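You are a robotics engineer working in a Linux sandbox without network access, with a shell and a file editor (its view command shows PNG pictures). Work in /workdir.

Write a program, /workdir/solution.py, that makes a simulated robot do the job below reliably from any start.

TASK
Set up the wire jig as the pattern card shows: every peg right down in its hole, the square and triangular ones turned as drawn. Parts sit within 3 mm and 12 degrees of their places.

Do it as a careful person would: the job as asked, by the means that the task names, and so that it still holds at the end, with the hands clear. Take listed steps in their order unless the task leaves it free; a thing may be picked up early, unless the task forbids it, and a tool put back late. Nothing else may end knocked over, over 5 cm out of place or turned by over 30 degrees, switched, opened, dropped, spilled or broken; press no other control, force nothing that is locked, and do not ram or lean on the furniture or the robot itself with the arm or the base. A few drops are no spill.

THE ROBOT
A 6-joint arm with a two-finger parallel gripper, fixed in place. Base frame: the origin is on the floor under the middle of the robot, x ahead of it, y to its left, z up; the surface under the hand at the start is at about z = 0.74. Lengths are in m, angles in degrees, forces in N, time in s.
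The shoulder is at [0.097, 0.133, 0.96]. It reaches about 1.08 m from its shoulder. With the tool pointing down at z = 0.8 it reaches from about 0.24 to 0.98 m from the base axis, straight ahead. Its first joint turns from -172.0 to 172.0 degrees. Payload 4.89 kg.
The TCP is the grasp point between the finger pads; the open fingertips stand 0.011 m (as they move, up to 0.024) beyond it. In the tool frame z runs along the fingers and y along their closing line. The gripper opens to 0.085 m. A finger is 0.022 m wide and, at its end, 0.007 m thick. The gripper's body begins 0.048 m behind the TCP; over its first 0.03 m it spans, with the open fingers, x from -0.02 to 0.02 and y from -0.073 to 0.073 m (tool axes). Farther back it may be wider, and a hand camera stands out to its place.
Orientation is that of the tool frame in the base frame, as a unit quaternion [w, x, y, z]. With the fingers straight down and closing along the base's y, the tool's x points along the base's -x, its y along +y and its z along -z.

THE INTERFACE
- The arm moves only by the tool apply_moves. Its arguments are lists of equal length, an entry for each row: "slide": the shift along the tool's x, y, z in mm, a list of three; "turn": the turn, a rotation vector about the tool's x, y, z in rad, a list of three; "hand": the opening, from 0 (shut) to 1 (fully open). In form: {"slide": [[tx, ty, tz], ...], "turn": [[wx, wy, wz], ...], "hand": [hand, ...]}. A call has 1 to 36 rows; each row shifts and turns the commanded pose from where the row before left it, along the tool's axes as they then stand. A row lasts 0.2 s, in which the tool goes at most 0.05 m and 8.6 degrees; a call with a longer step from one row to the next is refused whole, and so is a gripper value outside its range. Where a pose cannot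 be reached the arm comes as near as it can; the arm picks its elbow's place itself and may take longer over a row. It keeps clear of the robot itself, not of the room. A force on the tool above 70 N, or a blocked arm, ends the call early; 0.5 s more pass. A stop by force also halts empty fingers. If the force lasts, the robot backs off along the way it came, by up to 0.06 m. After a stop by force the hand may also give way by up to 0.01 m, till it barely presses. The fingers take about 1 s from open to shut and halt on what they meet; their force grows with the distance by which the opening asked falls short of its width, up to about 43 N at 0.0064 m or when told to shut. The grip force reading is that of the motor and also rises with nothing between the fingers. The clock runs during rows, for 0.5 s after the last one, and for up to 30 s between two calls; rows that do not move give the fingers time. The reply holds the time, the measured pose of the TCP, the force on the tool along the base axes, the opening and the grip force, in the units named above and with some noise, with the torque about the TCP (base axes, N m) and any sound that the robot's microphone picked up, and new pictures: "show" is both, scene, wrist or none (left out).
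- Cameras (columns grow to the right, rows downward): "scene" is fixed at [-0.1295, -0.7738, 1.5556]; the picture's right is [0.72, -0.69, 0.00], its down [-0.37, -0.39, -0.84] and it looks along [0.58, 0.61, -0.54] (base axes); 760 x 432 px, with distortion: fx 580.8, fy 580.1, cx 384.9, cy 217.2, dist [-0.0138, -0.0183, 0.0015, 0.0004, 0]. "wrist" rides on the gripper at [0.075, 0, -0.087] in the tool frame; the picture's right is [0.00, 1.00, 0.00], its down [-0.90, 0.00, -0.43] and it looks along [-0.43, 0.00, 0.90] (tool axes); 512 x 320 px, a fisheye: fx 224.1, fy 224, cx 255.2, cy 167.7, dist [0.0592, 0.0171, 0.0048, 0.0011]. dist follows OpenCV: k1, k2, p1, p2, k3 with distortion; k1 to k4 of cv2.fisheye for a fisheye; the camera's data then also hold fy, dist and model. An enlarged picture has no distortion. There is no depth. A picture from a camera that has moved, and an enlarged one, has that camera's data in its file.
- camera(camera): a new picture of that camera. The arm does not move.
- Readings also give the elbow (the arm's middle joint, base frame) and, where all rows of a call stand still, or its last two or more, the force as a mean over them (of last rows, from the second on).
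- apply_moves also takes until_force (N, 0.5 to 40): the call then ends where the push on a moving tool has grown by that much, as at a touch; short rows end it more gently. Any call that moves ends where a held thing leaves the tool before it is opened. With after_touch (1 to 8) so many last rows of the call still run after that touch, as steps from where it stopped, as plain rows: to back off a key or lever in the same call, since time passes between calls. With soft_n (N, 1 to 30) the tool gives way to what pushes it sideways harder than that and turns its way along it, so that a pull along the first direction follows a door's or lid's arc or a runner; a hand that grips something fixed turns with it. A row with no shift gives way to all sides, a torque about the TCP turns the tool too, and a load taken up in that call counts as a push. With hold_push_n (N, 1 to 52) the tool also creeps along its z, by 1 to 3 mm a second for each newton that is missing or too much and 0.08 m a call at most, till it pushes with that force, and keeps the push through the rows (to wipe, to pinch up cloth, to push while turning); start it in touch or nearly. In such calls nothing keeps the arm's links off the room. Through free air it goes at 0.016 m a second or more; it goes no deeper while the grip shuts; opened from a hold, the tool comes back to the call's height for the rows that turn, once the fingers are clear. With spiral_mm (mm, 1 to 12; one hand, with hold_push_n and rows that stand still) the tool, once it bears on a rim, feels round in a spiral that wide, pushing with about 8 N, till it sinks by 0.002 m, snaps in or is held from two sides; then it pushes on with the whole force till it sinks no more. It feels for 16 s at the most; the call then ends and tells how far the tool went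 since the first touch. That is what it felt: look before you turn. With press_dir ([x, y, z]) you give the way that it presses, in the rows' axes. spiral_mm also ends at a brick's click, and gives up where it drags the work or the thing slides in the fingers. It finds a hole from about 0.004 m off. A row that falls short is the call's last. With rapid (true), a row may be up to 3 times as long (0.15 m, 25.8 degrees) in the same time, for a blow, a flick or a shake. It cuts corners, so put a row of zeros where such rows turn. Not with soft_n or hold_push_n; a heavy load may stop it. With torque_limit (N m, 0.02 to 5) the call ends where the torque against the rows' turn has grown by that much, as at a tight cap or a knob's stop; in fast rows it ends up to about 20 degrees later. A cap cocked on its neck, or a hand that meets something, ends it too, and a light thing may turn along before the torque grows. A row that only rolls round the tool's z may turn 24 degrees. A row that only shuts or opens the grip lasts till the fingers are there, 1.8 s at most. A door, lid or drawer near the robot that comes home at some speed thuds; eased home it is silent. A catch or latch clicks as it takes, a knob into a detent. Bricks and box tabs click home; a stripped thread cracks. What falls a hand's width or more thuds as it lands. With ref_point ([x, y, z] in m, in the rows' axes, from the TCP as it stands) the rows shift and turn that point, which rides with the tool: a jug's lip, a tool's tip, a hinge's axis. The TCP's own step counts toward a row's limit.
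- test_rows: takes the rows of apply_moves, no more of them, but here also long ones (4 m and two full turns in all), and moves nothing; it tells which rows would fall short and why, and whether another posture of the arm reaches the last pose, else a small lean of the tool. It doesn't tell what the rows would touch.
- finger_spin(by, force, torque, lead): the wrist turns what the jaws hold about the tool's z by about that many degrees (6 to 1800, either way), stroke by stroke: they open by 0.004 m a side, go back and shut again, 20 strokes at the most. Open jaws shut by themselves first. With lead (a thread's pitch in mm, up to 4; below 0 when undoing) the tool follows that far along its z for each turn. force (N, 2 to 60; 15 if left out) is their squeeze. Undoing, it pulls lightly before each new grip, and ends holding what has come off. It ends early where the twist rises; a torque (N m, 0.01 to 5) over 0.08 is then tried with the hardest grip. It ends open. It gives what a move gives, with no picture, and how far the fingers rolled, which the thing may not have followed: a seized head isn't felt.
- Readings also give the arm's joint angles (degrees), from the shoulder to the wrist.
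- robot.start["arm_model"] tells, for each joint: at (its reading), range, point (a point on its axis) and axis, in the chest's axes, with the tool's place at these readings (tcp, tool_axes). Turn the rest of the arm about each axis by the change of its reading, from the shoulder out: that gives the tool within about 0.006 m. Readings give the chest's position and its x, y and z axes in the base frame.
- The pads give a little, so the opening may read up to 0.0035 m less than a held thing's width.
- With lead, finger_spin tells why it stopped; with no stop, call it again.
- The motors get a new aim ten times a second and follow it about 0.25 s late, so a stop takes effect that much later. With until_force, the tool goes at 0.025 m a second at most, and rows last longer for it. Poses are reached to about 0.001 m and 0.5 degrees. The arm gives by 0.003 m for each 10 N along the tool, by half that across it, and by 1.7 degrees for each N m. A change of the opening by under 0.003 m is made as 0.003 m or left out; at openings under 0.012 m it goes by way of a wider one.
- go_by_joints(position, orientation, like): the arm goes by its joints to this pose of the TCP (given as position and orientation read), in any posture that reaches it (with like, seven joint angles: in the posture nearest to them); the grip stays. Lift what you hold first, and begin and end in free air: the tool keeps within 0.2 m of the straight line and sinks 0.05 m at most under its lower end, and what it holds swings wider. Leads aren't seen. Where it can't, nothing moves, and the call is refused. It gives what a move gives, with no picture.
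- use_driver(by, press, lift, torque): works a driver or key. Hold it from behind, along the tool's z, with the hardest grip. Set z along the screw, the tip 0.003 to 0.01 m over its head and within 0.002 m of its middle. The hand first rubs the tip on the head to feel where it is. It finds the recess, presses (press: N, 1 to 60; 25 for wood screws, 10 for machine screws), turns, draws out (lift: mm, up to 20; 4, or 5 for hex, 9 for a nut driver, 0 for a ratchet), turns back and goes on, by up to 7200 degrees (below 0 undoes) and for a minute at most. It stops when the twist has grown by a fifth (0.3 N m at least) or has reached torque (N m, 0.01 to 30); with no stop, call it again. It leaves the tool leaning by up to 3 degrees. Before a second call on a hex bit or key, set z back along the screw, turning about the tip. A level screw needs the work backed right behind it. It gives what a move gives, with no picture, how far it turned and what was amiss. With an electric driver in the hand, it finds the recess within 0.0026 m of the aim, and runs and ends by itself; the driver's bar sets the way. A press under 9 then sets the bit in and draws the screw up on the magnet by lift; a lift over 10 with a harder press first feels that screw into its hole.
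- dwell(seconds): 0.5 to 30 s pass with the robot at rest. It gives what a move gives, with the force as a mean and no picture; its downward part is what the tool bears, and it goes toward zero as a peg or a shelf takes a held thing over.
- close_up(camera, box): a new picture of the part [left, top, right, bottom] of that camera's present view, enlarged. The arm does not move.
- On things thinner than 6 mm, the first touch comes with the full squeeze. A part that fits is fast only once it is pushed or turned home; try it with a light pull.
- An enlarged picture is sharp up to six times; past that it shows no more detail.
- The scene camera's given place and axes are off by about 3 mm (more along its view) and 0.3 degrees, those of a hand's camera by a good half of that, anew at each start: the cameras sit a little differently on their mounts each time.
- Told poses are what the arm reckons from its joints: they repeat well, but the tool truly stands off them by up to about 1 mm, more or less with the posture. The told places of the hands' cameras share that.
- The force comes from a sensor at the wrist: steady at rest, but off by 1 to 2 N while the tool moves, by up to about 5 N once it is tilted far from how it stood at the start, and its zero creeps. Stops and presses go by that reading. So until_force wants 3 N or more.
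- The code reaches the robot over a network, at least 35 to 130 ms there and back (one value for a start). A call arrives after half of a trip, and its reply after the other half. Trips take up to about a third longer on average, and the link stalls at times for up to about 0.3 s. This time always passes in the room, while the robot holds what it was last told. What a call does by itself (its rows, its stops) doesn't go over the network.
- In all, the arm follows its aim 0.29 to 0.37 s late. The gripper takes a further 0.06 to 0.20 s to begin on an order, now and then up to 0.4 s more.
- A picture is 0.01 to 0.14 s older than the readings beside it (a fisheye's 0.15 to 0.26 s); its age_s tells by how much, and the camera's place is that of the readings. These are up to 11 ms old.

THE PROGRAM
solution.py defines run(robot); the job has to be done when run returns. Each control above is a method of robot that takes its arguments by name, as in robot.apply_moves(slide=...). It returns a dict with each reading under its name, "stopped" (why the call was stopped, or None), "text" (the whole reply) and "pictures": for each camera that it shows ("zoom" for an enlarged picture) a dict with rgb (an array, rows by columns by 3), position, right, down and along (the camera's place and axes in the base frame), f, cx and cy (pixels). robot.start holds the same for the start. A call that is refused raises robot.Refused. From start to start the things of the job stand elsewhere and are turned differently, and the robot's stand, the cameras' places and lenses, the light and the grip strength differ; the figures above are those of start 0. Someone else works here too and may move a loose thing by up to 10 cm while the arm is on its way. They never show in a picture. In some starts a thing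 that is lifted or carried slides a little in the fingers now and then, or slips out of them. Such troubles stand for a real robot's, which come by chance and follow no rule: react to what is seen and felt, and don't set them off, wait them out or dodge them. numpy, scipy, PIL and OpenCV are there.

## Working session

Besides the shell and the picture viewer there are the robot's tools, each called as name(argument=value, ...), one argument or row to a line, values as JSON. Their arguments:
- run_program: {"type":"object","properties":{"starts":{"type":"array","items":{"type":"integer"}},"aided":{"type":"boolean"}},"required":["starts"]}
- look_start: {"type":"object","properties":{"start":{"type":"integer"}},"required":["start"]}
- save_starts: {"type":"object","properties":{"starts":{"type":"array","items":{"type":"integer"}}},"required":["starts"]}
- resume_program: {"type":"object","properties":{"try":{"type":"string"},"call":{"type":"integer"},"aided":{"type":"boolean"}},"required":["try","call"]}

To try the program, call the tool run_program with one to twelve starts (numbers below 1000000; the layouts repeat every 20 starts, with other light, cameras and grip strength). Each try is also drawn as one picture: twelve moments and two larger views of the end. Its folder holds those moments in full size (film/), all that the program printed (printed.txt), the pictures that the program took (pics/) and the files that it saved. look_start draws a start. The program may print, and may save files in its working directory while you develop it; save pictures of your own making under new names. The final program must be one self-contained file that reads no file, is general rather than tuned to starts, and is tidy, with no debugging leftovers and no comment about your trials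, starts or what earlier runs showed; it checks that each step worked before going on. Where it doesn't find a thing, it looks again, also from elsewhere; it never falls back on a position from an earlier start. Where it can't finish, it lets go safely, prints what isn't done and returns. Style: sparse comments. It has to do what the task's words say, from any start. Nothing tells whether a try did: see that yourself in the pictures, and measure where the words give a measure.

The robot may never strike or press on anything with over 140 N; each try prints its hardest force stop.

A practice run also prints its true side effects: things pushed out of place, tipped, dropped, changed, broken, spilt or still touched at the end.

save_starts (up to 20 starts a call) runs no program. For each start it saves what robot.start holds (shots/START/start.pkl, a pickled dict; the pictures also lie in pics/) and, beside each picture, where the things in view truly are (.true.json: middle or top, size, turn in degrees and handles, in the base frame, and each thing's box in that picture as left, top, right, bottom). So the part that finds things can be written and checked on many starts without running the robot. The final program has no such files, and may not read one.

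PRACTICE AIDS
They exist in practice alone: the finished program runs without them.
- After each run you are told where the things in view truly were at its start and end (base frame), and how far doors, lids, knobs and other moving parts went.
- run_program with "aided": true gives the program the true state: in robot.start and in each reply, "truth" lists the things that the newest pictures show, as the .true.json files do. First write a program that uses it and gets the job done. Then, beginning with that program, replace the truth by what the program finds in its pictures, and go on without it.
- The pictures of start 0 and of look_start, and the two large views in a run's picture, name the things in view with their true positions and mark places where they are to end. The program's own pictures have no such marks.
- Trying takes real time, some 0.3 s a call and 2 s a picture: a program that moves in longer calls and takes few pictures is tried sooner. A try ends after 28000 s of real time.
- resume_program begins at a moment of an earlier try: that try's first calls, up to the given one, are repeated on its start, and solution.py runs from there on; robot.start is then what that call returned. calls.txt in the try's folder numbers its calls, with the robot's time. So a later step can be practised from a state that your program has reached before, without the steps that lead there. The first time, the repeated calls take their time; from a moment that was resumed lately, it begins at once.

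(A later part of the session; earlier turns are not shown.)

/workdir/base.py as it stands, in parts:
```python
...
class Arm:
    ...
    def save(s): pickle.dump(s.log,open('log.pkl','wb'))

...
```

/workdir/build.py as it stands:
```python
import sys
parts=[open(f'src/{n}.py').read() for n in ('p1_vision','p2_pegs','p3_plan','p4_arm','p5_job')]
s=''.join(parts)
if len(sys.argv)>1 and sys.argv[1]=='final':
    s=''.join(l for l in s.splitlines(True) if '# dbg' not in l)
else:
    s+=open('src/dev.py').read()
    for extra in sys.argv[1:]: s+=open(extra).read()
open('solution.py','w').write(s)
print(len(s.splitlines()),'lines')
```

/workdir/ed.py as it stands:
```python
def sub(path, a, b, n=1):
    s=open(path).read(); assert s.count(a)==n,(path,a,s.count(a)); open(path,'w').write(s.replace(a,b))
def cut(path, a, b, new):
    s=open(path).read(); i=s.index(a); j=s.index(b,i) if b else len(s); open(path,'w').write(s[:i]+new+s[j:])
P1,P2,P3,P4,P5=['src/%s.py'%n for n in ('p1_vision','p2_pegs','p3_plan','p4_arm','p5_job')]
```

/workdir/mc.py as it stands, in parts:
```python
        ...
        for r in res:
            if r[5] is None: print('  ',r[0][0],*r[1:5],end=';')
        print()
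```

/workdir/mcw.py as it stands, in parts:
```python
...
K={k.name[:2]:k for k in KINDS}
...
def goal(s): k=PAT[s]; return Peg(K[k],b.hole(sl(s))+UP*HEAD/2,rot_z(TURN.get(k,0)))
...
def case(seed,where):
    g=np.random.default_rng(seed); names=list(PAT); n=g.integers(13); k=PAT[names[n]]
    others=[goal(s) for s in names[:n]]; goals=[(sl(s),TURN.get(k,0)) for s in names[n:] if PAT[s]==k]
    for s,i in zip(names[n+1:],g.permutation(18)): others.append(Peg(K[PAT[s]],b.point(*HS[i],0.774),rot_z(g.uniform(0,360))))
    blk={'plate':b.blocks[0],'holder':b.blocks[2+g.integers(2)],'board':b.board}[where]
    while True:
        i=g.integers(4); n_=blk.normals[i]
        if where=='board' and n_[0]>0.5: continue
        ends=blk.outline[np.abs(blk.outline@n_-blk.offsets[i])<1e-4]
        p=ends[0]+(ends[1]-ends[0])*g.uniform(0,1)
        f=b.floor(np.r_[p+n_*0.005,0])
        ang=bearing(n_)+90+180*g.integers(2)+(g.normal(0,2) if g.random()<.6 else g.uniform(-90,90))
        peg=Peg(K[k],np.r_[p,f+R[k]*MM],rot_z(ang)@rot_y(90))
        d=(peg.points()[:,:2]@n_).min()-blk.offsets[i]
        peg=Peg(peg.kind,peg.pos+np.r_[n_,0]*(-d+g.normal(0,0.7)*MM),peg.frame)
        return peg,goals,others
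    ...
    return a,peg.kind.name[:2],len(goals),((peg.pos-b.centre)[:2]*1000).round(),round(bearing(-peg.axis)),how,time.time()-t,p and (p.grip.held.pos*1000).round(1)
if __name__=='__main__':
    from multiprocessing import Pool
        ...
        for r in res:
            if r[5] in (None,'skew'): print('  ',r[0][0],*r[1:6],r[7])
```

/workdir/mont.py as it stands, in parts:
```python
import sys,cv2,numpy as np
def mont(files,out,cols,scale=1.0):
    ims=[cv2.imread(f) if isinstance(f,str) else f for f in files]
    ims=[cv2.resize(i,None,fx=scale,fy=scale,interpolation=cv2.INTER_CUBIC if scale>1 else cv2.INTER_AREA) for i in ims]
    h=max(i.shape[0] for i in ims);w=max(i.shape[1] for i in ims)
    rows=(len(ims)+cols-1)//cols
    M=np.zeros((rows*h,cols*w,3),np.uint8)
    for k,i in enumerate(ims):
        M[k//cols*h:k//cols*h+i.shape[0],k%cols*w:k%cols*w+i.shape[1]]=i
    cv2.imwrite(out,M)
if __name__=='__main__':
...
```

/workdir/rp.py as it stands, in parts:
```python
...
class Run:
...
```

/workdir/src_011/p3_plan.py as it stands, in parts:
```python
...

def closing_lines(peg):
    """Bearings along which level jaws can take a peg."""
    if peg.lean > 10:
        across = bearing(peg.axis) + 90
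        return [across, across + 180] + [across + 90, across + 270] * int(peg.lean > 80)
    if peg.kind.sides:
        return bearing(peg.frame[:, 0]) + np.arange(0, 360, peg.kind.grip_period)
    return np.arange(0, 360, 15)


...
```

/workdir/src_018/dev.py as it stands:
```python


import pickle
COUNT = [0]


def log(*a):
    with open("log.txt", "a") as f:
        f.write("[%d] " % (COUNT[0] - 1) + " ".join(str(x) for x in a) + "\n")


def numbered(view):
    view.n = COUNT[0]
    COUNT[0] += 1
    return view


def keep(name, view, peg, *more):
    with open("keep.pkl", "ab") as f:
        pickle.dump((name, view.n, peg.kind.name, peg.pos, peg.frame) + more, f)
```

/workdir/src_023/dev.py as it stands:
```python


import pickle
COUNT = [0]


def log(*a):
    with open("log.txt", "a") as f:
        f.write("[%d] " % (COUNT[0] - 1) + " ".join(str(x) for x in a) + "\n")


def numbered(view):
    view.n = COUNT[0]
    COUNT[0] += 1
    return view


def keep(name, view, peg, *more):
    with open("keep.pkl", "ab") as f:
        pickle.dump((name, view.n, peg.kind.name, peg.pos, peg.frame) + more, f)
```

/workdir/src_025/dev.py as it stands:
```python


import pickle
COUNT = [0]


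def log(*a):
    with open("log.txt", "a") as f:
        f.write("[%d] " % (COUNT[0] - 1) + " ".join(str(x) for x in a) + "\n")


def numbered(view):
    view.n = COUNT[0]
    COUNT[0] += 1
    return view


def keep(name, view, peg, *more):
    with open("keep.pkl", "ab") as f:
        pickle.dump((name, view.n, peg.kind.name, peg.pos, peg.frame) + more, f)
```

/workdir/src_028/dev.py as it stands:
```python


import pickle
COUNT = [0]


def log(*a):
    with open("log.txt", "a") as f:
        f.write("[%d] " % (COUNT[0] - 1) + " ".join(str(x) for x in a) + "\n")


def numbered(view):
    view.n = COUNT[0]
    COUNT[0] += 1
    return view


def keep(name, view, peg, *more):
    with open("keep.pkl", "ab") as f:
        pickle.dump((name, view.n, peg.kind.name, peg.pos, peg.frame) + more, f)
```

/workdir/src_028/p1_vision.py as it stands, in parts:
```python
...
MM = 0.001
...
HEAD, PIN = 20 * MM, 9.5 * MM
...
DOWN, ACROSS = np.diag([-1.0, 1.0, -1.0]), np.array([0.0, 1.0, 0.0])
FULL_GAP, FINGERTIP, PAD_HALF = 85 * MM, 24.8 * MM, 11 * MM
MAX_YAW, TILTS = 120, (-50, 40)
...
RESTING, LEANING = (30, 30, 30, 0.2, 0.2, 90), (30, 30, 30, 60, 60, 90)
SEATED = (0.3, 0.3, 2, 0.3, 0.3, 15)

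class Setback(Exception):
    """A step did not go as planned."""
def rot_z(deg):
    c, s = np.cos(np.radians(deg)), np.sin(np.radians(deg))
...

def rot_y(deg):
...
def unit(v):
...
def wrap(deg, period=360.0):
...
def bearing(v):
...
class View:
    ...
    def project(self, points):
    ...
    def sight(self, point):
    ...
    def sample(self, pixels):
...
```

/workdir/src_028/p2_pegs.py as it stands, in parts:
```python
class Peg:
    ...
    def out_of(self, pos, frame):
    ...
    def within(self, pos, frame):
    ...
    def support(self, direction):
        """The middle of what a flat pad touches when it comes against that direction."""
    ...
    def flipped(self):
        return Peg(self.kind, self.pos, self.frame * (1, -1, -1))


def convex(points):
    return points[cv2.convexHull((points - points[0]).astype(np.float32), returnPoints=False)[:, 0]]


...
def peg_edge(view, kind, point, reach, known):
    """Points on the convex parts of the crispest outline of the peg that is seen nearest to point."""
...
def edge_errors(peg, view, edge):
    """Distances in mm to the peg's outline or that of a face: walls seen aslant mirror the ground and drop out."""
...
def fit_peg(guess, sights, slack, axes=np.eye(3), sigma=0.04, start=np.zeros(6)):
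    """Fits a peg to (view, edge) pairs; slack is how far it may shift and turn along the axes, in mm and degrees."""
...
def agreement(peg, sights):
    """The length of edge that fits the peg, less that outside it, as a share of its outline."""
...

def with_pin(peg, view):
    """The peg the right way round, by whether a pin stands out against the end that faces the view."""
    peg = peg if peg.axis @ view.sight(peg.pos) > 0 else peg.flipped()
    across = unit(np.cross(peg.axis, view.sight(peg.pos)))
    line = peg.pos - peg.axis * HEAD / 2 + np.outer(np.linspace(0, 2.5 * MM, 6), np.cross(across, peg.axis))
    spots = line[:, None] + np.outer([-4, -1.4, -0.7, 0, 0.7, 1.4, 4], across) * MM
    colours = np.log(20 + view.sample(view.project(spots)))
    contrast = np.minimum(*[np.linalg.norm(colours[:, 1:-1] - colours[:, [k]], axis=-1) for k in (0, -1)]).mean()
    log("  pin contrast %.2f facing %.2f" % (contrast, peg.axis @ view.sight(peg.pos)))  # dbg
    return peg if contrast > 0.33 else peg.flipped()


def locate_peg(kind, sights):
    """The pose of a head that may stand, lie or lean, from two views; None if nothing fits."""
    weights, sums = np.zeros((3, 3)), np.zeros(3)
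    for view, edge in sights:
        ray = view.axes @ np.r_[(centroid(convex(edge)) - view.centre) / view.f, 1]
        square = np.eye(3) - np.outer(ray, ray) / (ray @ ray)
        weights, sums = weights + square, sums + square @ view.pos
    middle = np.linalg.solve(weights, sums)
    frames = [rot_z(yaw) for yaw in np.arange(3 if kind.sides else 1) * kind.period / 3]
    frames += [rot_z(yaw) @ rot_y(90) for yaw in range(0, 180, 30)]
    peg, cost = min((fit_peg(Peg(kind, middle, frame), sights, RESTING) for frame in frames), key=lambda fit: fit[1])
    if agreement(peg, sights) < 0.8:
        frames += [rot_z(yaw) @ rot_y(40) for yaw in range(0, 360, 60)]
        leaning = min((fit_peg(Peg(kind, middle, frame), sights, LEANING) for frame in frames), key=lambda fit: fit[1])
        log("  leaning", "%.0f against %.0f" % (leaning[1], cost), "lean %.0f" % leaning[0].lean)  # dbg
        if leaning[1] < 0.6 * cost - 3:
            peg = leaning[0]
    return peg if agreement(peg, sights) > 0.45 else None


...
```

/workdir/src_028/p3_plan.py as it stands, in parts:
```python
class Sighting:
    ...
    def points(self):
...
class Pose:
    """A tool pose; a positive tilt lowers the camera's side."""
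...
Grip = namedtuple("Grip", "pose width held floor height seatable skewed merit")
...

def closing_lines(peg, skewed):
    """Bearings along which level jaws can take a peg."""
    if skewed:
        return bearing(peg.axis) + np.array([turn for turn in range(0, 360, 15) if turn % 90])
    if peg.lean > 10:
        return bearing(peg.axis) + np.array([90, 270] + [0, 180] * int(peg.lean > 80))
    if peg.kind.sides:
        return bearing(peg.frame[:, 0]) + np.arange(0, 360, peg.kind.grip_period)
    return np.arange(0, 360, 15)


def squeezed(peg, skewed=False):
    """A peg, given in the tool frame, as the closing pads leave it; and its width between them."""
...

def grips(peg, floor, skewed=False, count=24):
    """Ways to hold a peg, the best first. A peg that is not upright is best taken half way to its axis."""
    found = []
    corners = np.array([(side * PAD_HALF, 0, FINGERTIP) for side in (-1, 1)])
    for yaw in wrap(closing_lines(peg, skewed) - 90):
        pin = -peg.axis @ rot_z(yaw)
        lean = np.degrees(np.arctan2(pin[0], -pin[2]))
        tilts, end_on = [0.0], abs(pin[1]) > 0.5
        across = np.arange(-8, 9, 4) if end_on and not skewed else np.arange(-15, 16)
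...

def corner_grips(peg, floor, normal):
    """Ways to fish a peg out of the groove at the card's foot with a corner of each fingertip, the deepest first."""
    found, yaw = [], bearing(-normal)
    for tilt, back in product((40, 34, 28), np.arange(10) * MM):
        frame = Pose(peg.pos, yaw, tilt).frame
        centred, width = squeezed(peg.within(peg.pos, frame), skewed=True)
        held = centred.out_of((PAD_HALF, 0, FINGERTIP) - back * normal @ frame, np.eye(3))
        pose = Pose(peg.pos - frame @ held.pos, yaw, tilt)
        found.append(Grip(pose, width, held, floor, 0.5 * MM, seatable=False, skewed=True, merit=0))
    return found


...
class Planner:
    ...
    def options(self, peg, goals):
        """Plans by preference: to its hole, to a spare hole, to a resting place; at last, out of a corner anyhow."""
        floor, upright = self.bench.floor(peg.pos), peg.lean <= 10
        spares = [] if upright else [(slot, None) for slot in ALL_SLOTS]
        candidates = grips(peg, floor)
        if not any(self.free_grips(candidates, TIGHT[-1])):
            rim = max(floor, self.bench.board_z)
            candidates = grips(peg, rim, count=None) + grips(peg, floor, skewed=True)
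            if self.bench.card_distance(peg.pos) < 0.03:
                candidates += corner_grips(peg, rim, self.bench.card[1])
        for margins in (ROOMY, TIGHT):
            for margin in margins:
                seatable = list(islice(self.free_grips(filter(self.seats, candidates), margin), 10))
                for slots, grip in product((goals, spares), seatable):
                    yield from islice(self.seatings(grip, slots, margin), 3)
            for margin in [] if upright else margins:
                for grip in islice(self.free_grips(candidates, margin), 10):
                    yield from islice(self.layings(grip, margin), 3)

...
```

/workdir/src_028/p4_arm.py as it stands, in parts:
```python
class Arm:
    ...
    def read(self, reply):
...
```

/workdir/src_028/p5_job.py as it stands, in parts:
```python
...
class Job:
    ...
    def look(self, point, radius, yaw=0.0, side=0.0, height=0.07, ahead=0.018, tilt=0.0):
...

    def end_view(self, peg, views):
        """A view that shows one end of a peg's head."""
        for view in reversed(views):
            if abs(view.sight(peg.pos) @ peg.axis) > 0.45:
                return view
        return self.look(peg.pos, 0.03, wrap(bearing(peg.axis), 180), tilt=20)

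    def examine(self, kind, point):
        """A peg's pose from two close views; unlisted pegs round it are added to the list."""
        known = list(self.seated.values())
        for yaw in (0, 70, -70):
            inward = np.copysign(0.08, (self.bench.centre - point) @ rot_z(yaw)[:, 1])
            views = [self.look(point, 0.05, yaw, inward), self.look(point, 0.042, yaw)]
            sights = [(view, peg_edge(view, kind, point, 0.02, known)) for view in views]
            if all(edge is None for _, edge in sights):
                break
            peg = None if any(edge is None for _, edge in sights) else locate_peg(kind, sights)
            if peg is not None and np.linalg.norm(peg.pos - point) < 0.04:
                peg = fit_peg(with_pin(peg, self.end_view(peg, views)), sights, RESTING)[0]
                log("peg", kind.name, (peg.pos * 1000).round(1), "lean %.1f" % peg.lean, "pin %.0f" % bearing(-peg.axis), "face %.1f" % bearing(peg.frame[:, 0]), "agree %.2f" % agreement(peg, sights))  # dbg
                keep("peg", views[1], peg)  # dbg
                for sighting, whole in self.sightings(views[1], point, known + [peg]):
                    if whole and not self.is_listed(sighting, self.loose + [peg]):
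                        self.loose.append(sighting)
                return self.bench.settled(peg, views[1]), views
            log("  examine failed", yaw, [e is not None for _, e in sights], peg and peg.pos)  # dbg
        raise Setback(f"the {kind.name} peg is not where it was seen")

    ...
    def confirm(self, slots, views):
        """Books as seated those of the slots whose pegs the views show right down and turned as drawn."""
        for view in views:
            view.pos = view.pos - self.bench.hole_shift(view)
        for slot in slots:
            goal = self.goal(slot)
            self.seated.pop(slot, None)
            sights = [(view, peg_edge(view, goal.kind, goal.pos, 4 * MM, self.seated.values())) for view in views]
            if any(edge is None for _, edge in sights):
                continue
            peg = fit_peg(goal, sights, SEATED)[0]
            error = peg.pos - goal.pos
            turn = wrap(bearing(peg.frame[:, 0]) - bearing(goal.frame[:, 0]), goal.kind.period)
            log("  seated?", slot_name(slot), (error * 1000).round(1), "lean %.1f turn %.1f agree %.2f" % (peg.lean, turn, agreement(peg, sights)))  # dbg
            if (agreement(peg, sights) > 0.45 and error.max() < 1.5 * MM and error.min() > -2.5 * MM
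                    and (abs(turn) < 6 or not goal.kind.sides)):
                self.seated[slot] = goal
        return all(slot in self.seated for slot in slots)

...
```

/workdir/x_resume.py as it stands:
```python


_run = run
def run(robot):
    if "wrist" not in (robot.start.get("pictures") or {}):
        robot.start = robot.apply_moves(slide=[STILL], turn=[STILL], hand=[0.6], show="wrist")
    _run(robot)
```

View /tmp/a.png

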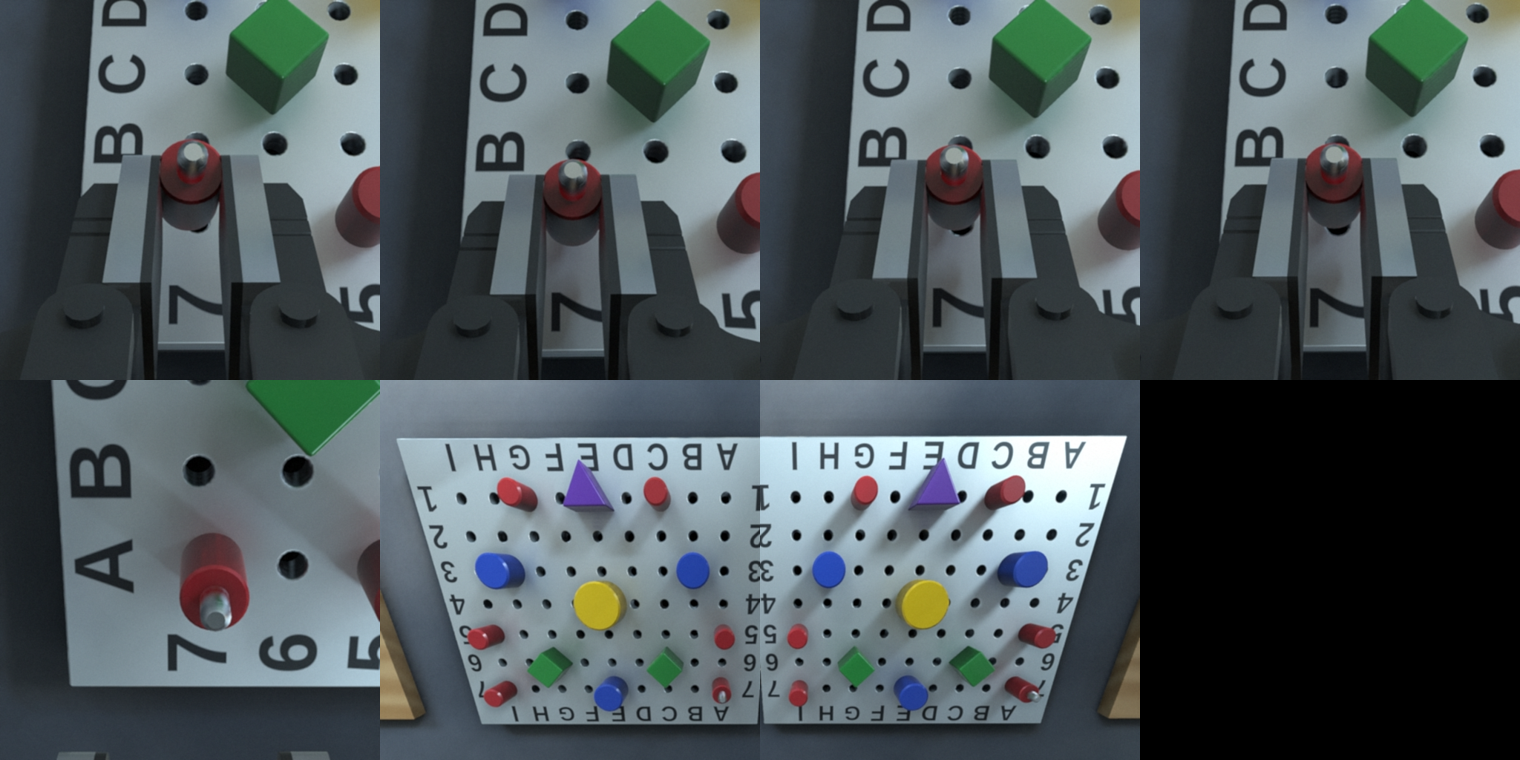

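```bash
cd /workdir && sed -n 590,604p runs/029_start59/log.txt | grep -v apply | cut -c1-150; python3 - <<'E'
import glob,re,numpy as np
from PIL import Image
f=sorted(glob.glob('runs/029_start59/pics/*_zoom.png'),key=lambda s:int(s.split('/')[-1].split('_')[0]))
ims=[Image.open(f[i]).resize((500,500)) for i in (118,119,120)]
W=Image.new('RGB',(1500,500))
for i,im in enumerate(ims): W.paste(im,(500*i,0))
W.save('/tmp/a.png')
C=[]
for l in sorted(glob.glob('runs/0[12]*_*/log.txt')):
    s=open(l).read()
    for m in re.finditer(r'\[(\d+)\]\s+pin contrast (\S+) facing (\S+)\n\[\d+\] peg (\w+)[^\n]*lean (\S+)',s): C.append((float(m[2]),l[5:-8],int(m[1]),m[4],float(m[5]),float(m[3])))
c=np.array([x[0] for x in C]); ly=np.array([x[4]>10 for x in C])
b=[0,.05,.1,.15,.2,.25,.33,.45,.6,.8,1,1.3,3]
print(b);print('lying',np.histogram(c[ly],b)[0]);print('up',np.histogram(c[~ly],b)[0])
print([x for x in C if .15<x[0]<.8])
E
```

```text
[117]   floor felt at -0.8
[117]   grip gap 11.5 of 12.0 [10.2 -0.  20.1]
[120]   pin contrast 0.52 facing 0.58
[120] peg small round [508.6 -52.5 755.5] lean 90.0 pin -90 face 89.6 agree 0.94
[0, 0.05, 0.1, 0.15, 0.2, 0.25, 0.33, 0.45, 0.6, 0.8, 1, 1.3, 3]
lying [180  54  22  30  13   8   1   2   9  31  49 101]
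up [753  42   0   0   0   0   0   0   0   0   0   0]
[(0.76, '016_start40', 18, 'medium', 179.9, 0.94), (0.7, '016_start40', 134, 'medium', 89.9, 0.48), (0.77, '016_start40', 154, 'medium', 89.9, 0.48), (0.76, '016_start40', 164, 'medium', 89.9, 0.48), (0.78, '017_start43', 18, 'square', 180.0, 0.95), (0.75, '017_start44', 111, 'medium', 90.0, 0.58), (0.66, '017_start44', 122, 'medium', 90.0, 0.58), (0.67, '019_start82', 60, 'triangular', 94.6, 0.49), (0.16, '020_start81', 93, 'small', 90.0, 0.55), (0.16, '020_start81', 130, 'small', 90.1, 0.55), (0.19, '020_start81', 144, 'small', 90.1, 0.55), (0.16, '020_start81', 152, 'small', 90.0, 0.55), (0.25, '020_start81', 169, 'small', 90.1, 0.55), (0.16, '020_start81', 191, 'small', 90.1, 0.55), (0.16, '020_start81', 196, 'small', 90.0, 0.55), (0.19, '020_start81', 199, 'small', 90.0, 0.54), (0.19, '020_start81', 204, 'small', 90.0, 0.55), (0.19, '020_start81', 230, 'small', 90.1, 0.56), (0.21, '020_start81', 236, 'small', 90.0, 0.55), (0.22, '020_start81', 245, 'small', 90.0, 0.56), (0.16, '020_start81', 257, 'small', 90.1, 0.55), (0.22, '020_start81', 272, 'small', 90.0, 0.55), (0.24, '020_start81', 287, 'small', 90.0, 0.55), (0.22, '020_start81', 290, 'small', 90.0, 0.55), (0.2, '020_start81', 293, 'small', 90.1, 0.55), (0.24, '020_start81', 308, 'small', 90.0, 0.56), (0.29, '020_start83', 85, 'small', 123.1, 0.04), (0.2, '020_start83', 133, 'small', 123.5, 0.04), (0.17, '020_start83', 148, 'small', 122.4, 0.05), (0.19, '020_start83', 160, 'small', 122.3, 0.05), (0.24, '020_start83', 166, 'small', 121.3, 0.07), (0.27, '020_start83', 178, 'small', 122.8, 0.05), (0.24, '020_start83', 184, 'small', 122.0, 0.06), (0.5, '020_start83', 196, 'small', 57.7, 0.05), (0.16, '020_start83', 202, 'small', 123.1, 0.04), (0.34, '020_start83',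 220, 'small', 57.1, 0.05), (0.27, '020_start83', 232, 'small', 122.8, 0.05), (0.18, '020_start83', 238, 'small', 121.9, 0.07), (0.21, '020_start84', 99, 'small', 89.9, 0.56), (0.16, '020_start84', 186, 'small', 90.1, 0.55), (0.17, '021_start81', 126, 'small', 90.0, 0.56), (0.19, '021_start81', 159, 'small', 90.0, 0.55), (0.22, '021_start81', 162, 'small', 90.0, 0.55), (0.16, '021_start81', 174, 'small', 90.0, 0.55), (0.18, '021_start81', 183, 'small', 90.0, 0.56), (0.28, '021_start85', 222, 'small', 90.1, 0.56), (0.28, '021_start90', 116, 'triangular', 50.0, 0.09), (0.24, '021_start90', 161, 'triangular', 50.5, 0.09), (0.17, '028_start47', 33, 'small', 90.0, 0.58), (0.79, '029_start55', 48, 'large', 90.1, 0.6), (0.19, '029_start56', 63, 'small', 90.0, 0.59), (0.16, '029_start57', 28, 'small', 90.0, 0.59), (0.26, '029_start57', 31, 'small', 90.0, 0.6), (0.27, '029_start59', 35, 'small', 90.0, 0.6), (0.52, '029_start59', 120, 'small', 90.0, 0.58)]
```

View /tmp/a.png

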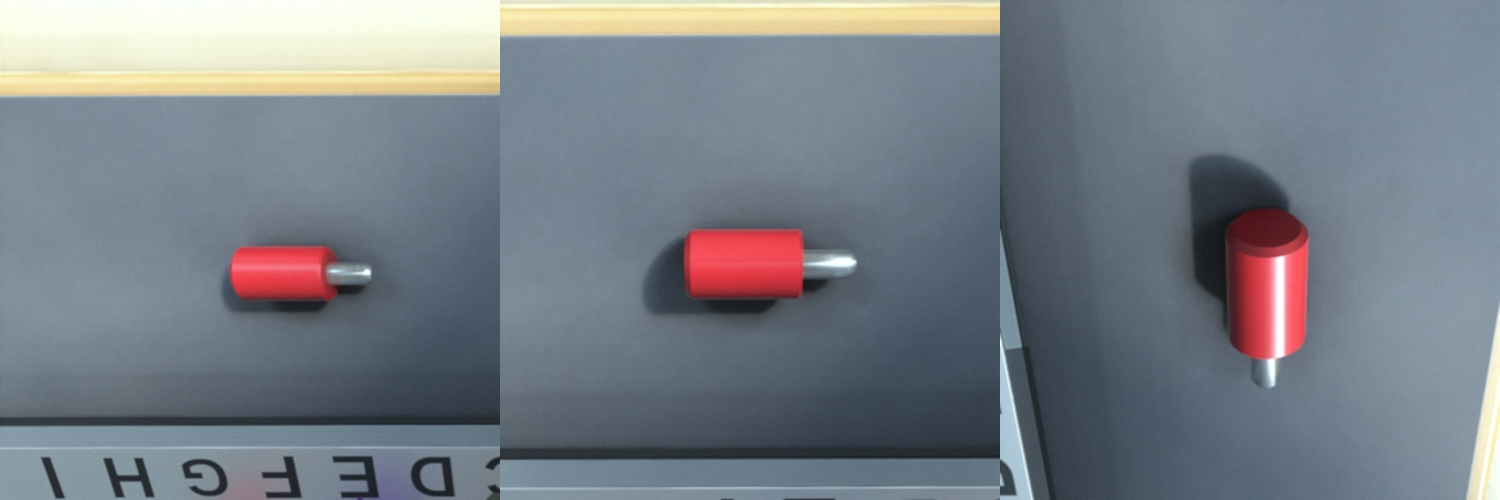

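```bash
cd /workdir && python3 - <<'E'
from ed import *
cut(P2,'def with_pin(peg, view):','def locate_peg(','''def shows_pin(peg, view, edge):
    """Tells whether a pin stands out against the end of the head that faces the view."""
    peg = fit_peg(peg.facing(view), [(view, edge)], NEARBY)[0]
    across = unit(np.cross(peg.axis, view.sight(peg.pos)))
    line = peg.pos - peg.axis * HEAD / 2 + np.outer(np.linspace(0, 2.5 * MM, 6), np.cross(across, peg.axis))
    spots = line[:, None] + np.outer([-4, -1.4, -0.7, 0, 0.7, 1.4, 4], across) * MM
    colours = np.log(20 + view.sample(view.project(spots)))
    contrast = np.minimum(*[np.linalg.norm(colours[:, 1:-1] - colours[:, [k]], axis=-1) for k in (0, -1)]).mean()
    log("  pin contrast %.2f facing %.2f" % (contrast, peg.axis @ view.sight(peg.pos)))  # dbg
    return contrast > 0.33


''')
sub(P2,'''        return Peg(self.kind, self.pos, self.frame * (1, -1, -1))
''','''        return Peg(self.kind, self.pos, self.frame * (1, -1, -1))

    def facing(self, view):
        """The same head with its pin toward the view."""
        return self if self.axis @ view.sight(self.pos) > 0 else self.flipped()
''')
sub(P1,'SEATED = (0.3, 0.3, 2, 0.3, 0.3, 15)','SEATED, NEARBY = (0.3, 0.3, 2, 0.3, 0.3, 15), (2, 2, 2, 0.5, 0.5, 3)')
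cut(P5,'    def end_view(self, peg, views):','    def examine(','''    def with_pin(self, peg, sights):
        """The peg the right way round, by a view that shows one end of its head."""
        view, edge = max(sights, key=lambda sight: abs(sight[0].sight(peg.pos) @ peg.axis))
        if abs(view.sight(peg.pos) @ peg.axis) < 0.45:
            view = self.look(peg.pos, 0.03, wrap(bearing(peg.axis), 180), tilt=20)
            edge = peg_edge(view, peg.kind, peg.pos, 4 * MM, self.seated.values())
            if edge is None:
                raise Setback(f"the end of the {peg.kind.name} peg was not seen")
        return peg.facing(view) if shows_pin(peg, view, edge) else peg.facing(view).flipped()

''')
sub(P5,"fit_peg(with_pin(peg, self.end_view(peg, views)), sights, RESTING)","fit_peg(self.with_pin(peg, sights), sights, RESTING)")
sub(P5,'''            if (agreement(peg, sights) > 0.45 and error.max() < 1.5 * MM and error.min() > -2.5 * MM
                    and (abs(turn) < 6 or not goal.kind.sides)):
''','''            placed = np.abs(error[:2]).max() < 1.5 * MM and -2.5 * MM < error[2] < 1.5 * MM
            if (placed and agreement(peg, sights) > 0.45 and (abs(turn) < 6 or not goal.kind.sides)
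                    and not all(shows_pin(peg, *sight) for sight in sights)):
''')
sub(P3,'''def closing_lines(peg, skewed):
    """Bearings along which level jaws can take a peg."""
    if skewed:
        return bearing(peg.axis) + np.array([turn for turn in range(0, 360, 15) if turn % 90])
''','''def closing_lines(peg):
    """Bearings along which level jaws take a peg squarely."""
''')
cut(P3,'def grips(peg, floor,','def corner_grips(','''def grips(peg, floor, skewed_lines=None, count=24):
    """Ways to hold a peg, the best first. A peg that is not upright is best taken half way to its axis."""
    found, skewed = [], skewed_lines is not None
    corners = np.array([(side * PAD_HALF, 0, FINGERTIP) for side in (-1, 1)])
    for yaw in wrap((skewed_lines if skewed else closing_lines(peg)) - 90):
        pin = -peg.axis @ rot_z(yaw)
        lean = np.degrees(np.arctan2(pin[0], -pin[2]))
        tilts, end_on = [0.0], abs(pin[1]) > 0.7
        if peg.lean > 10 and not end_on and not skewed:
            tilts += [t * min(1, abs(lean) / 90) for t in TILTS if t * lean > 0 or abs(lean) > 170]
        for tilt in tilts if abs(yaw) <= MAX_YAW else []:
            frame = Pose(peg.pos, yaw, tilt).frame
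            centred, width = squeezed(peg.within(peg.pos, frame), skewed)
            left, right = centred.support(ACROSS), centred.support(-ACROSS)
            contact, reach = (left + right) / 2, (9.5 if skewed else 8) * MM - abs(left[0] - right[0]) / 2
            across = np.linspace(-reach, reach, 5) - contact[0] if end_on else np.arange(-15, 16) * MM
            offsets = np.stack(np.meshgrid(across, 0.0, np.arange(12, 32, 0.5) * MM), -1).reshape(-1, 3)
            line = offsets[:, None] + contact + np.linspace(-9, 9, 19)[:, None] * MM * centred.axis
            inside = np.minimum(PAD_HALF - np.abs(line[..., 0]), FINGERTIP - line[..., 2]) / MM
            cover = np.clip(inside, 0, 1).sum(1)
            tips = corners - offsets[:, None]
            height = peg.pos[2] + (tips @ frame[2]).min(1) - floor
            depth = (tips @ -centred.axis).max(1)
            seatable = depth < HEAD / 2 - 0.8 * MM
            merit = (np.minimum(cover, 14) + np.minimum(inside.max(1), 5) - 0.15 * np.abs(offsets[:, 0]) / MM
                     + 0.02 * np.minimum(height / MM, 10) - 0.004 * abs(yaw))
            cells, cell = {}, np.round(offsets / (MM if end_on else 4 * MM, 1, 3 * MM))
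            for i in np.argsort(-merit):
                if cover[i] > 5 and height[i] > MM:
                    cells.setdefault((*cell[i], seatable[i]), i)
            for i in list(cells.values())[:count]:
                held = centred.out_of(offsets[i], np.eye(3))
                pose = Pose(peg.pos - frame @ held.pos, yaw, tilt)
                found.append(Grip(pose, width, held, floor, height[i], seatable[i], skewed, merit[i]))
    return sorted(found, key=lambda grip: -grip.merit)


''')
sub(P3,"grips(peg, floor, skewed=True)","grips(peg, floor, self.bench.yaw + np.arange(0, 360, 15))")
E
python3 build.py
python3 - <<'E'
s=open('/workdir/mcw.py').read()
s=s.replace("d=(peg.points()[:,:2]@n_).min()-blk.offsets[i]","d=min((peg.head[:,:2]@n_).min(),peg.tip[:2]@n_-0.0025*abs(np.cross(np.r_[n_,0],peg.axis)[2]))-blk.offsets[i]")
s=s.replace("(-d+g.normal(0,0.7)*MM)","(-d+max(0,g.normal(0,0.7))*MM)").replace("g.normal(0,2) if","g.normal(0,9) if")
s=s.replace("if r[5] in (None,'skew'): print('  ',r[0][0],*r[1:6],r[7])","if r[5] is None: print('  ',r[0][0],*r[1:5],end=';')\n        print()")
open('/workdir/mcw.py','w').write(s)
E
export OMP_NUM_THREADS=1; python3 mcw.py 250; python3 t11.py | cut -c1-110; grep -h "seated?" runs/0{18,24,25,26,28,29}_*/log.txt | python3 -c "
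import sys,re,numpy as np
e=np.array([[float(v) for v in re.search(r'\[([^\]]*)\] lean',l)[1].split()] for l in sys.stdin])
print(len(e),np.sort(np.abs(e[:,:2]).max(1))[-8:],np.sort(e[:,2])[:5],np.sort(e[:,2])[-5:])"
```

```text
1360 lines
plate Counter({'endon': 122, 'lay': 54, 'skew': 50, 'goal': 15, None: 6, 'spare': 3}) time [0.2 0.7 2.2]
   36 tr 1 [-91. -51.] -176;   54 tr 1 [-93. -36.] -160;   110 sm 6 [ -10. -107.] 159;   194 sm 1 [ 28. 107.] -20;   203 tr 1 [ -49. -113.] 140;   247 tr 1 [-99. -83.] -24;
holder Counter({'endon': 122, 'lay': 63, 'skew': 50, 'goal': 8, None: 6, 'spare': 1}) time [0.1 0.4 1.1]
   36 tr 1 [ -90. -259.] -176;   54 tr 1 [-92. 194.] -160;   110 sm 6 [ -10. -303.] 159;   194 sm 1 [ 28. 303.] -20;   203 tr 1 [-49. 133.] 140;   247 tr 1 [-98. 159.] -24;
board Counter({'endon': 109, 'skew': 68, 'lay': 53, 'goal': 10, None: 8, 'spare': 2}) time [0.1 0.3 0.8]
   36 tr 1 [-171. -209.] -176;   54 tr 1 [-173. -145.] -160;   62 sq 2 [ 121. -412.] 28;   97 me 3 [ 142. -410.] 172;   110 sm 6 [ -15. -409.] 159;   194 sm 1 [ 63. 409.] -20;   203 tr 1 [ -97. -415.] 140;   247 tr 1 [-179. -339.] -24;
4 0.168 0.7445 90 89 yaw -0 tilt 28 True [-6.9  4.7  4. ] merit 0.0 gap 41.6 None 0 0 0.1s
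2 0.1715 0.752 83 -74 yaw -0 tilt 34 True [-5.2 -2.9  3. ] merit 0.0 gap 43.5 None 0 0 0.3s
1 0.172 0.748 90 91 yaw -0 tilt 34 True [-6.9  4.7  4. ] merit 0.0 gap 41.6 None 0 0 0.4s
4 0.166 0.746 90 91 yaw -0 tilt 34 True [-7.8  4.7  4.5] merit 0.0 gap 41.6 None 0 0 0.1s
3 0.173 0.7473 90 126 yaw -0 tilt 34 True [-7.8  1.7  4.5] merit 0.0 gap 40.2 None 0 0 0.3s
0 0.1705 0.757 32 178 yaw -2 tilt 0 False [-3.   0.1  1.2] merit 11.0 gap 38.0 (0, 0) -90 32 0.2s
1 0.172 0.7545 38 179 yaw -1 tilt 0 False [-3.   0.1  1.2] merit 10.3 gap 30.0 (0, 0) -90 38 0.1s
2 0.1757 0.756 31 175 yaw -0 tilt 34 True [-6.1 -0.4  3.5] merit 0.0 gap 34.2 None 90 0 0.4s
1 0.17 0.7575 29 176 yaw -4 tilt 0 False [-6.   0.4 -0.8] merit 11.7 gap 30.0 (0, 0) -90 29 0.2s
3 0.171 0.757 33 156 yaw -0 tilt 34 True [-2.6  0.   1.5] merit 0.0 gap 35.6 None 90 0 0.5s
3 0.1725 0.758 32 -177 yaw 3 tilt 0 False [-6.  -0.3  0.2] merit 9.7 gap 28.0 (0, 0) 90 32 0.2s
2 0.174 0.7567 38 -163 yaw -0 tilt 34 True [-5.2  1.3  3. ] merit 0.0 gap 35.8 None 90 0 0.4s
4 0.171 0.754 35 180 yaw 0 tilt 0 False [-6.   0.   0.7] merit 7.9 gap 24.0 (0, 0) -90 35 0.2s
4 0.169 0.749 90 140 yaw -0 tilt 34 True [-5.2  1.1  3. ] merit 0.0 gap 34.9 None 0 0 0.3s
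4 0.169 0.752 70 0 yaw -0 tilt 34 True [-3.5  0.   2. ] merit 0.0 gap 24.0 None 90 0 0.3s
1 0.169 0.754 80 10 yaw 10 tilt 0 False [-10.8  -1.9  -0.8] merit 9.1 gap 30.0 None 90 10 0.1s
4 0.172 0.752 150 0 yaw -0 tilt 34 True [-5.2  0.   3. ] merit 0.0 gap 24.0 None 90 0 0.6s
1369 [0.6 0.6 0.6 0.6 0.6 0.7 2.  2.4] [-1.7 -1.5 -1.5 -1.5 -1.4] [0.7 0.7 0.7 0.7 0.7]
```

```bash
cd /workdir && python3 - <<'E'
from ed import *
sub(P3,"(9.5 if skewed else 8) * MM","(10.5 if skewed else 8) * MM")
sub(P3,"np.linspace(-reach, reach, 5)","np.linspace(-reach, reach, 7)")
E
python3 build.py; export OMP_NUM_THREADS=1; python3 mcw.py 250 | cut -c1-250
cat > t12.py <<'E'
from rp import *
from multiprocessing import Pool
OUT=[]
solution.log=lambda *a:OUT.append(float(a[0].split()[2]))
def one(l):
    res=[]
    try: r=Run(l[5:-8])
    except Exception: return res
    for m in re.finditer(r'\[(\d+)\]\s+pin contrast (\S+) facing (\S+)\n\[\d+\] peg (\w\w)[^\[]*\[(.*?)\] lean (\S+) pin (\S+) face (\S+)',r.log):
        n,old,k,lean,pin=int(m[1]),float(m[2]),K[m[4]],float(m[6]),float(m[7])
        if lean<10 or float(m[3])<0.4: continue
        pos=np.array(m[5].split(),float)*MM
        vs=[r.view(n),r.view(n-1)]
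        ax=rot_z(pin+180)@rot_y(lean)
        v=min(vs,key=lambda v:abs(abs(v.sight(pos)@ax[:,2])-float(m[3])))
        e=peg_edge(v,k,pos,4*MM,[])
        if e is None: res.append((l[5:-8],n,m[4],old,None)); continue
        fr=[ax@rot_z(t) for t in ([0] if not k.sides or abs(lean-90)<3 else np.arange(0,k.period,15))]
        peg=min((Peg(k,pos,f) for f in fr),key=lambda p:np.abs(edge_errors(p,v,e)).clip(0,2).mean())
        shows_pin(peg,v,e); res.append((l[5:-8],n,m[4],old,OUT[-1]))
    return res
if __name__=='__main__':
    with Pool(2) as P: R=sum(P.map(one,[l for l in sorted(glob.glob('runs/0[12]*_*/log.txt')) if l[5:8]>='016'],1),[])
    print(len(R),'no edge',[x for x in R if x[4] is None]); R=[x for x in R if x[4] is not None]
    b=[0,.05,.1,.15,.2,.25,.33,.45,.6,.8,1,1.3,3]
    print(b);print('old',np.histogram([x[3] for x in R],b)[0]);print('new',np.histogram([x[4] for x in R],b)[0])
    print([x for x in R if .15<x[4]<.6 or (x[3]>.33)!=(x[4]>.33)])
E
time python3 t12.py
```

```text
1360 lines
plate Counter({'endon': 122, 'skew': 54, 'lay': 54, 'goal': 15, 'spare': 3, None: 2}) time [0.2 0.6 1.9]
   36 tr 1 [-91. -51.] -176;   247 tr 1 [-99. -83.] -24;
holder Counter({'endon': 122, 'lay': 63, 'skew': 54, 'goal': 8, None: 2, 'spare': 1}) time [0.2 0.5 1. ]
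   36 tr 1 [ -90. -259.] -176;   247 tr 1 [-98. 159.] -24;
board Counter({'endon': 109, 'skew': 73, 'lay': 53, 'goal': 10, None: 3, 'spare': 2}) time [0.1 0.4 0.8]
   36 tr 1 [-171. -209.] -176;   97 me 3 [ 142. -410.] 172;   247 tr 1 [-179. -339.] -24;
477 no edge []
[0, 0.05, 0.1, 0.15, 0.2, 0.25, 0.33, 0.45, 0.6, 0.8, 1, 1.3, 3]
old [178  50  20  25   9   4   0   1   9  31  49 101]
new [196  51  38   2   0   0   0   2  22  26  64  76]
[('016_start40', 134, 'me', 0.7, 0.55), ('029_start55', 48, 'la', 0.79, 0.58), ('029_start59', 120, 'sm', 0.52, 0.08)]
real	0m29.108s
user	0m52.517s
sys	0m1.942s
```

```bash
cd /workdir && python3 build.py x_resume.py; tail -1 runs/029_start59/calls.txt; tail -1 runs/029_start58/calls.txt
```

```text
1367 lines
609 904.8 s apply_moves
557 782.9 s apply_moves
```

resume_program(
  try="029_start59",
  call=608,
)

```text
start 59: the program ran to its end; ended at 1107 s after 131 calls; force stops 0; side effects: none; picture: runs/030_start59/film.png
truly, at the start (base frame, m): large round peg middle [0.625, -0.26, 0.769], turned -90.0 degrees; medium round peg middle [0.625, 0.13, 0.769], turned -90.0 degrees; medium round peg middle [0.741, -0.181, 0.767], turned 136.0 degrees; medium round peg middle [0.57, 0.23, 0.769], turned -90.0 degrees; square peg middle [0.57, 0.13, 0.769], turned -45.0 degrees; square peg middle [0.643, -0.391, 0.767], turned -138.0 degrees; triangular peg middle [0.622, 0.179, 0.769], turned -60.0 degrees; small round peg middle [0.596, -0.178, 0.767], turned 147.0 degrees; small round peg middle [0.68, 0.13, 0.769], turned -90.0 degrees; small round peg middle [0.57, -0.26, 0.769], turned -90.0 degrees; small round peg middle [0.57, 0.18, 0.769], turned -90.0 degrees; small round peg middle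 [0.68, -0.26, 0.769], turned -90.0 degrees; small round peg middle [0.625, 0.23, 0.769], turned -90.0 degrees
truly, at the end (base frame, m): large round peg middle [0.625, -0.04, 0.773], turned -91.0 degrees; medium round peg middle [0.607, -0.094, 0.773], turned -60.0 degrees; medium round peg middle [0.679, -0.04, 0.773], turned 136.0 degrees; medium round peg middle [0.607, 0.014, 0.773], turned -90.0 degrees; square peg middle [0.661, -0.004, 0.773], turned 0.0 degrees; square peg middle [0.661, -0.076, 0.773], turned -90.0 degrees; triangular peg middle [0.568, -0.04, 0.773], turned -89.0 degrees; small round peg middle [0.571, -0.076, 0.773], turned -150.0 degrees; small round peg middle [0.679, 0.032, 0.773], turned 33.0 degrees; small round peg middle [0.643, -0.112, 0.773], turned -90.0 degrees; small round peg middle [0.571, -0.004, 0.773], turned -89.0 degrees; small round peg middle [0.679, -0.112, 0.773], turned -90.0 degrees; small round peg middle [0.643, 0.032, 0.773], turned -90.0 degrees; steel peg plate middle [0.625, -0.04, 0.76], turned -90.0 degrees; grey project board middle [0.625, -0.04, 0.752], turned -90.0 degrees; pattern card middle [0.897, -0.04, 0.873], turned -90.0 degrees
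All 13 pegs are in their holes.
```

resume_program(
  try="029_start58",
  call=556,
)

```text
start 58: the program ran to its end; ended at 979 s after 132 calls; force stops 0; side effects: none; picture: runs/031_start58/film.png
truly, at the start (base frame, m): large round peg middle [0.675, -0.31, 0.769], turned -90.0 degrees; medium round peg middle [0.675, 0.08, 0.769], turned -90.0 degrees; medium round peg middle [0.805, -0.253, 0.767], turned -22.0 degrees; medium round peg middle [0.62, 0.18, 0.769], turned -90.0 degrees; square peg middle [0.62, 0.08, 0.769], turned -45.0 degrees; square peg middle [0.675, -0.36, 0.769], turned -45.0 degrees; triangular peg middle [0.672, 0.129, 0.769], turned -60.0 degrees; small round peg middle [0.651, -0.212, 0.767], turned 11.0 degrees; small round peg middle [0.708, 0.028, 0.758], turned 1.0 degrees; small round peg middle [0.62, -0.31, 0.769], turned -90.0 degrees; small round peg middle [0.62, 0.13, 0.769], turned -90.0 degrees; small round peg middle [0.73, -0.31, 0.769], turned -90.0 degrees; small round peg middle [0.675, 0.18, 0.769], turned -90.0 degrees
truly, at the end (base frame, m): large round peg middle [0.675, -0.09, 0.773], turned -60.0 degrees; medium round peg middle [0.657, -0.144, 0.773], turned -60.0 degrees; medium round peg middle [0.729, -0.09, 0.773], turned -22.0 degrees; medium round peg middle [0.657, -0.036, 0.773], turned -90.0 degrees; square peg middle [0.711, -0.054, 0.773], turned -90.0 degrees; square peg middle [0.711, -0.126, 0.773], turned 0.0 degrees; triangular peg middle [0.622, -0.093, 0.773], turned 25.0 degrees; small round peg middle [0.693, -0.162, 0.773], turned 11.0 degrees; small round peg middle [0.621, -0.126, 0.773], turned 61.0 degrees; small round peg middle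 [0.729, -0.162, 0.773], turned -90.0 degrees; small round peg middle [0.729, -0.018, 0.773], turned -33.0 degrees; small round peg middle [0.621, -0.054, 0.773], turned -120.0 degrees; small round peg middle [0.693, -0.018, 0.773], turned -90.0 degrees; steel peg plate middle [0.675, -0.09, 0.76], turned -90.0 degrees; grey project board middle [0.675, -0.09, 0.752], turned -90.0 degrees; pattern card middle [0.947, -0.09, 0.873], turned -90.0 degrees
All 13 pegs are in their holes.
```

```bash
cd /workdir; cp -r src src_031; for r in 030_start59 031_start58; do grep -v "apply\|holes\|chart\|cal\|card" runs/$r/log.txt | grep -A14 "peg small round \[\(67[5-8].. *3[0-3]\|72[2-6]\)" | grep -v "seated?\|contrast 0.0" | cut -c1-130 | head -14; echo; done; grep -h "pin contrast" runs/03[01]_*/log.txt | awk '{print $4}' | sort | uniq -c | tr '\n' ' '; python3 build.py x_drop.py
```

```text
[35] peg small round [678.2  31.3 778.3] lean 179.6 pin -158 face 1.7 agree 0.68
[35]   plan grip yaw 22 tilt 40 place yaw -90 tilt -50 None gap 24.0
[35]   floor felt at -0.4
[35]   grip gap 12.0 of 12.0 [ 3.2 -0.  20.4]
[38] peg small round [508.6 -47.8 758. ] lean 90.0 pin -88 face -81.6 agree 0.97
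[38]   plan grip yaw 92 tilt -50 place yaw -90 tilt 40 A7 gap 24.0
[38]   floor felt at -0.5
[38]   grip gap 12.0 of 12.0 [-4.2  0.  24.8]
[39]   in hand [-0.28  0.06 -0.18] pin -40.4 [77]
[40]   in hand [-0.35  0.14 -0.25] pin -40.4 [121]
[40]   down [-0.61 -0.57  8.79]
[40]   spiral [-1.61 -1.27 -0.01]
[40]   in [-1.01 -2.07  0.19]

[38] peg small round [724.   50.8 757.8] lean 89.9 pin 170 face -11.6 agree 0.83
[38]   plan grip yaw -90 tilt 0 place yaw 0 tilt 0 None gap 41.9
[38]   grip gap 21.6 of 29.9 [ 7.   4.2 22.5]
[41]   pin contrast 1.80 facing 0.59
[41] peg small round [ 556.5 -101.7  757.2] lean 90.0 pin -104 face -113.1 agree 0.97
[41]   plan grip yaw -104 tilt 40 place yaw 90 tilt -50 A7 gap 24.0
[41]   floor felt at -0.0
[41]   grip gap 12.0 of 12.0 [ 1.3  0.  26. ]
[42]   in hand [-0.29  0.15 -0.18] pin 50.5 [22]
[43]   in hand [-1.16 -0.43 -1.1 ] pin 50.5 [54]
[43]   down [ 0.11  0.13 10.62]
[43]   spiral [ 0.21 -2.47 -0.08]
[43]   in [-0.49 -1.87 -0.28]

     35 0.01      34 0.02       7 0.03       1 0.04       1 1.28       1 1.72       1 1.80 1384 lines
```

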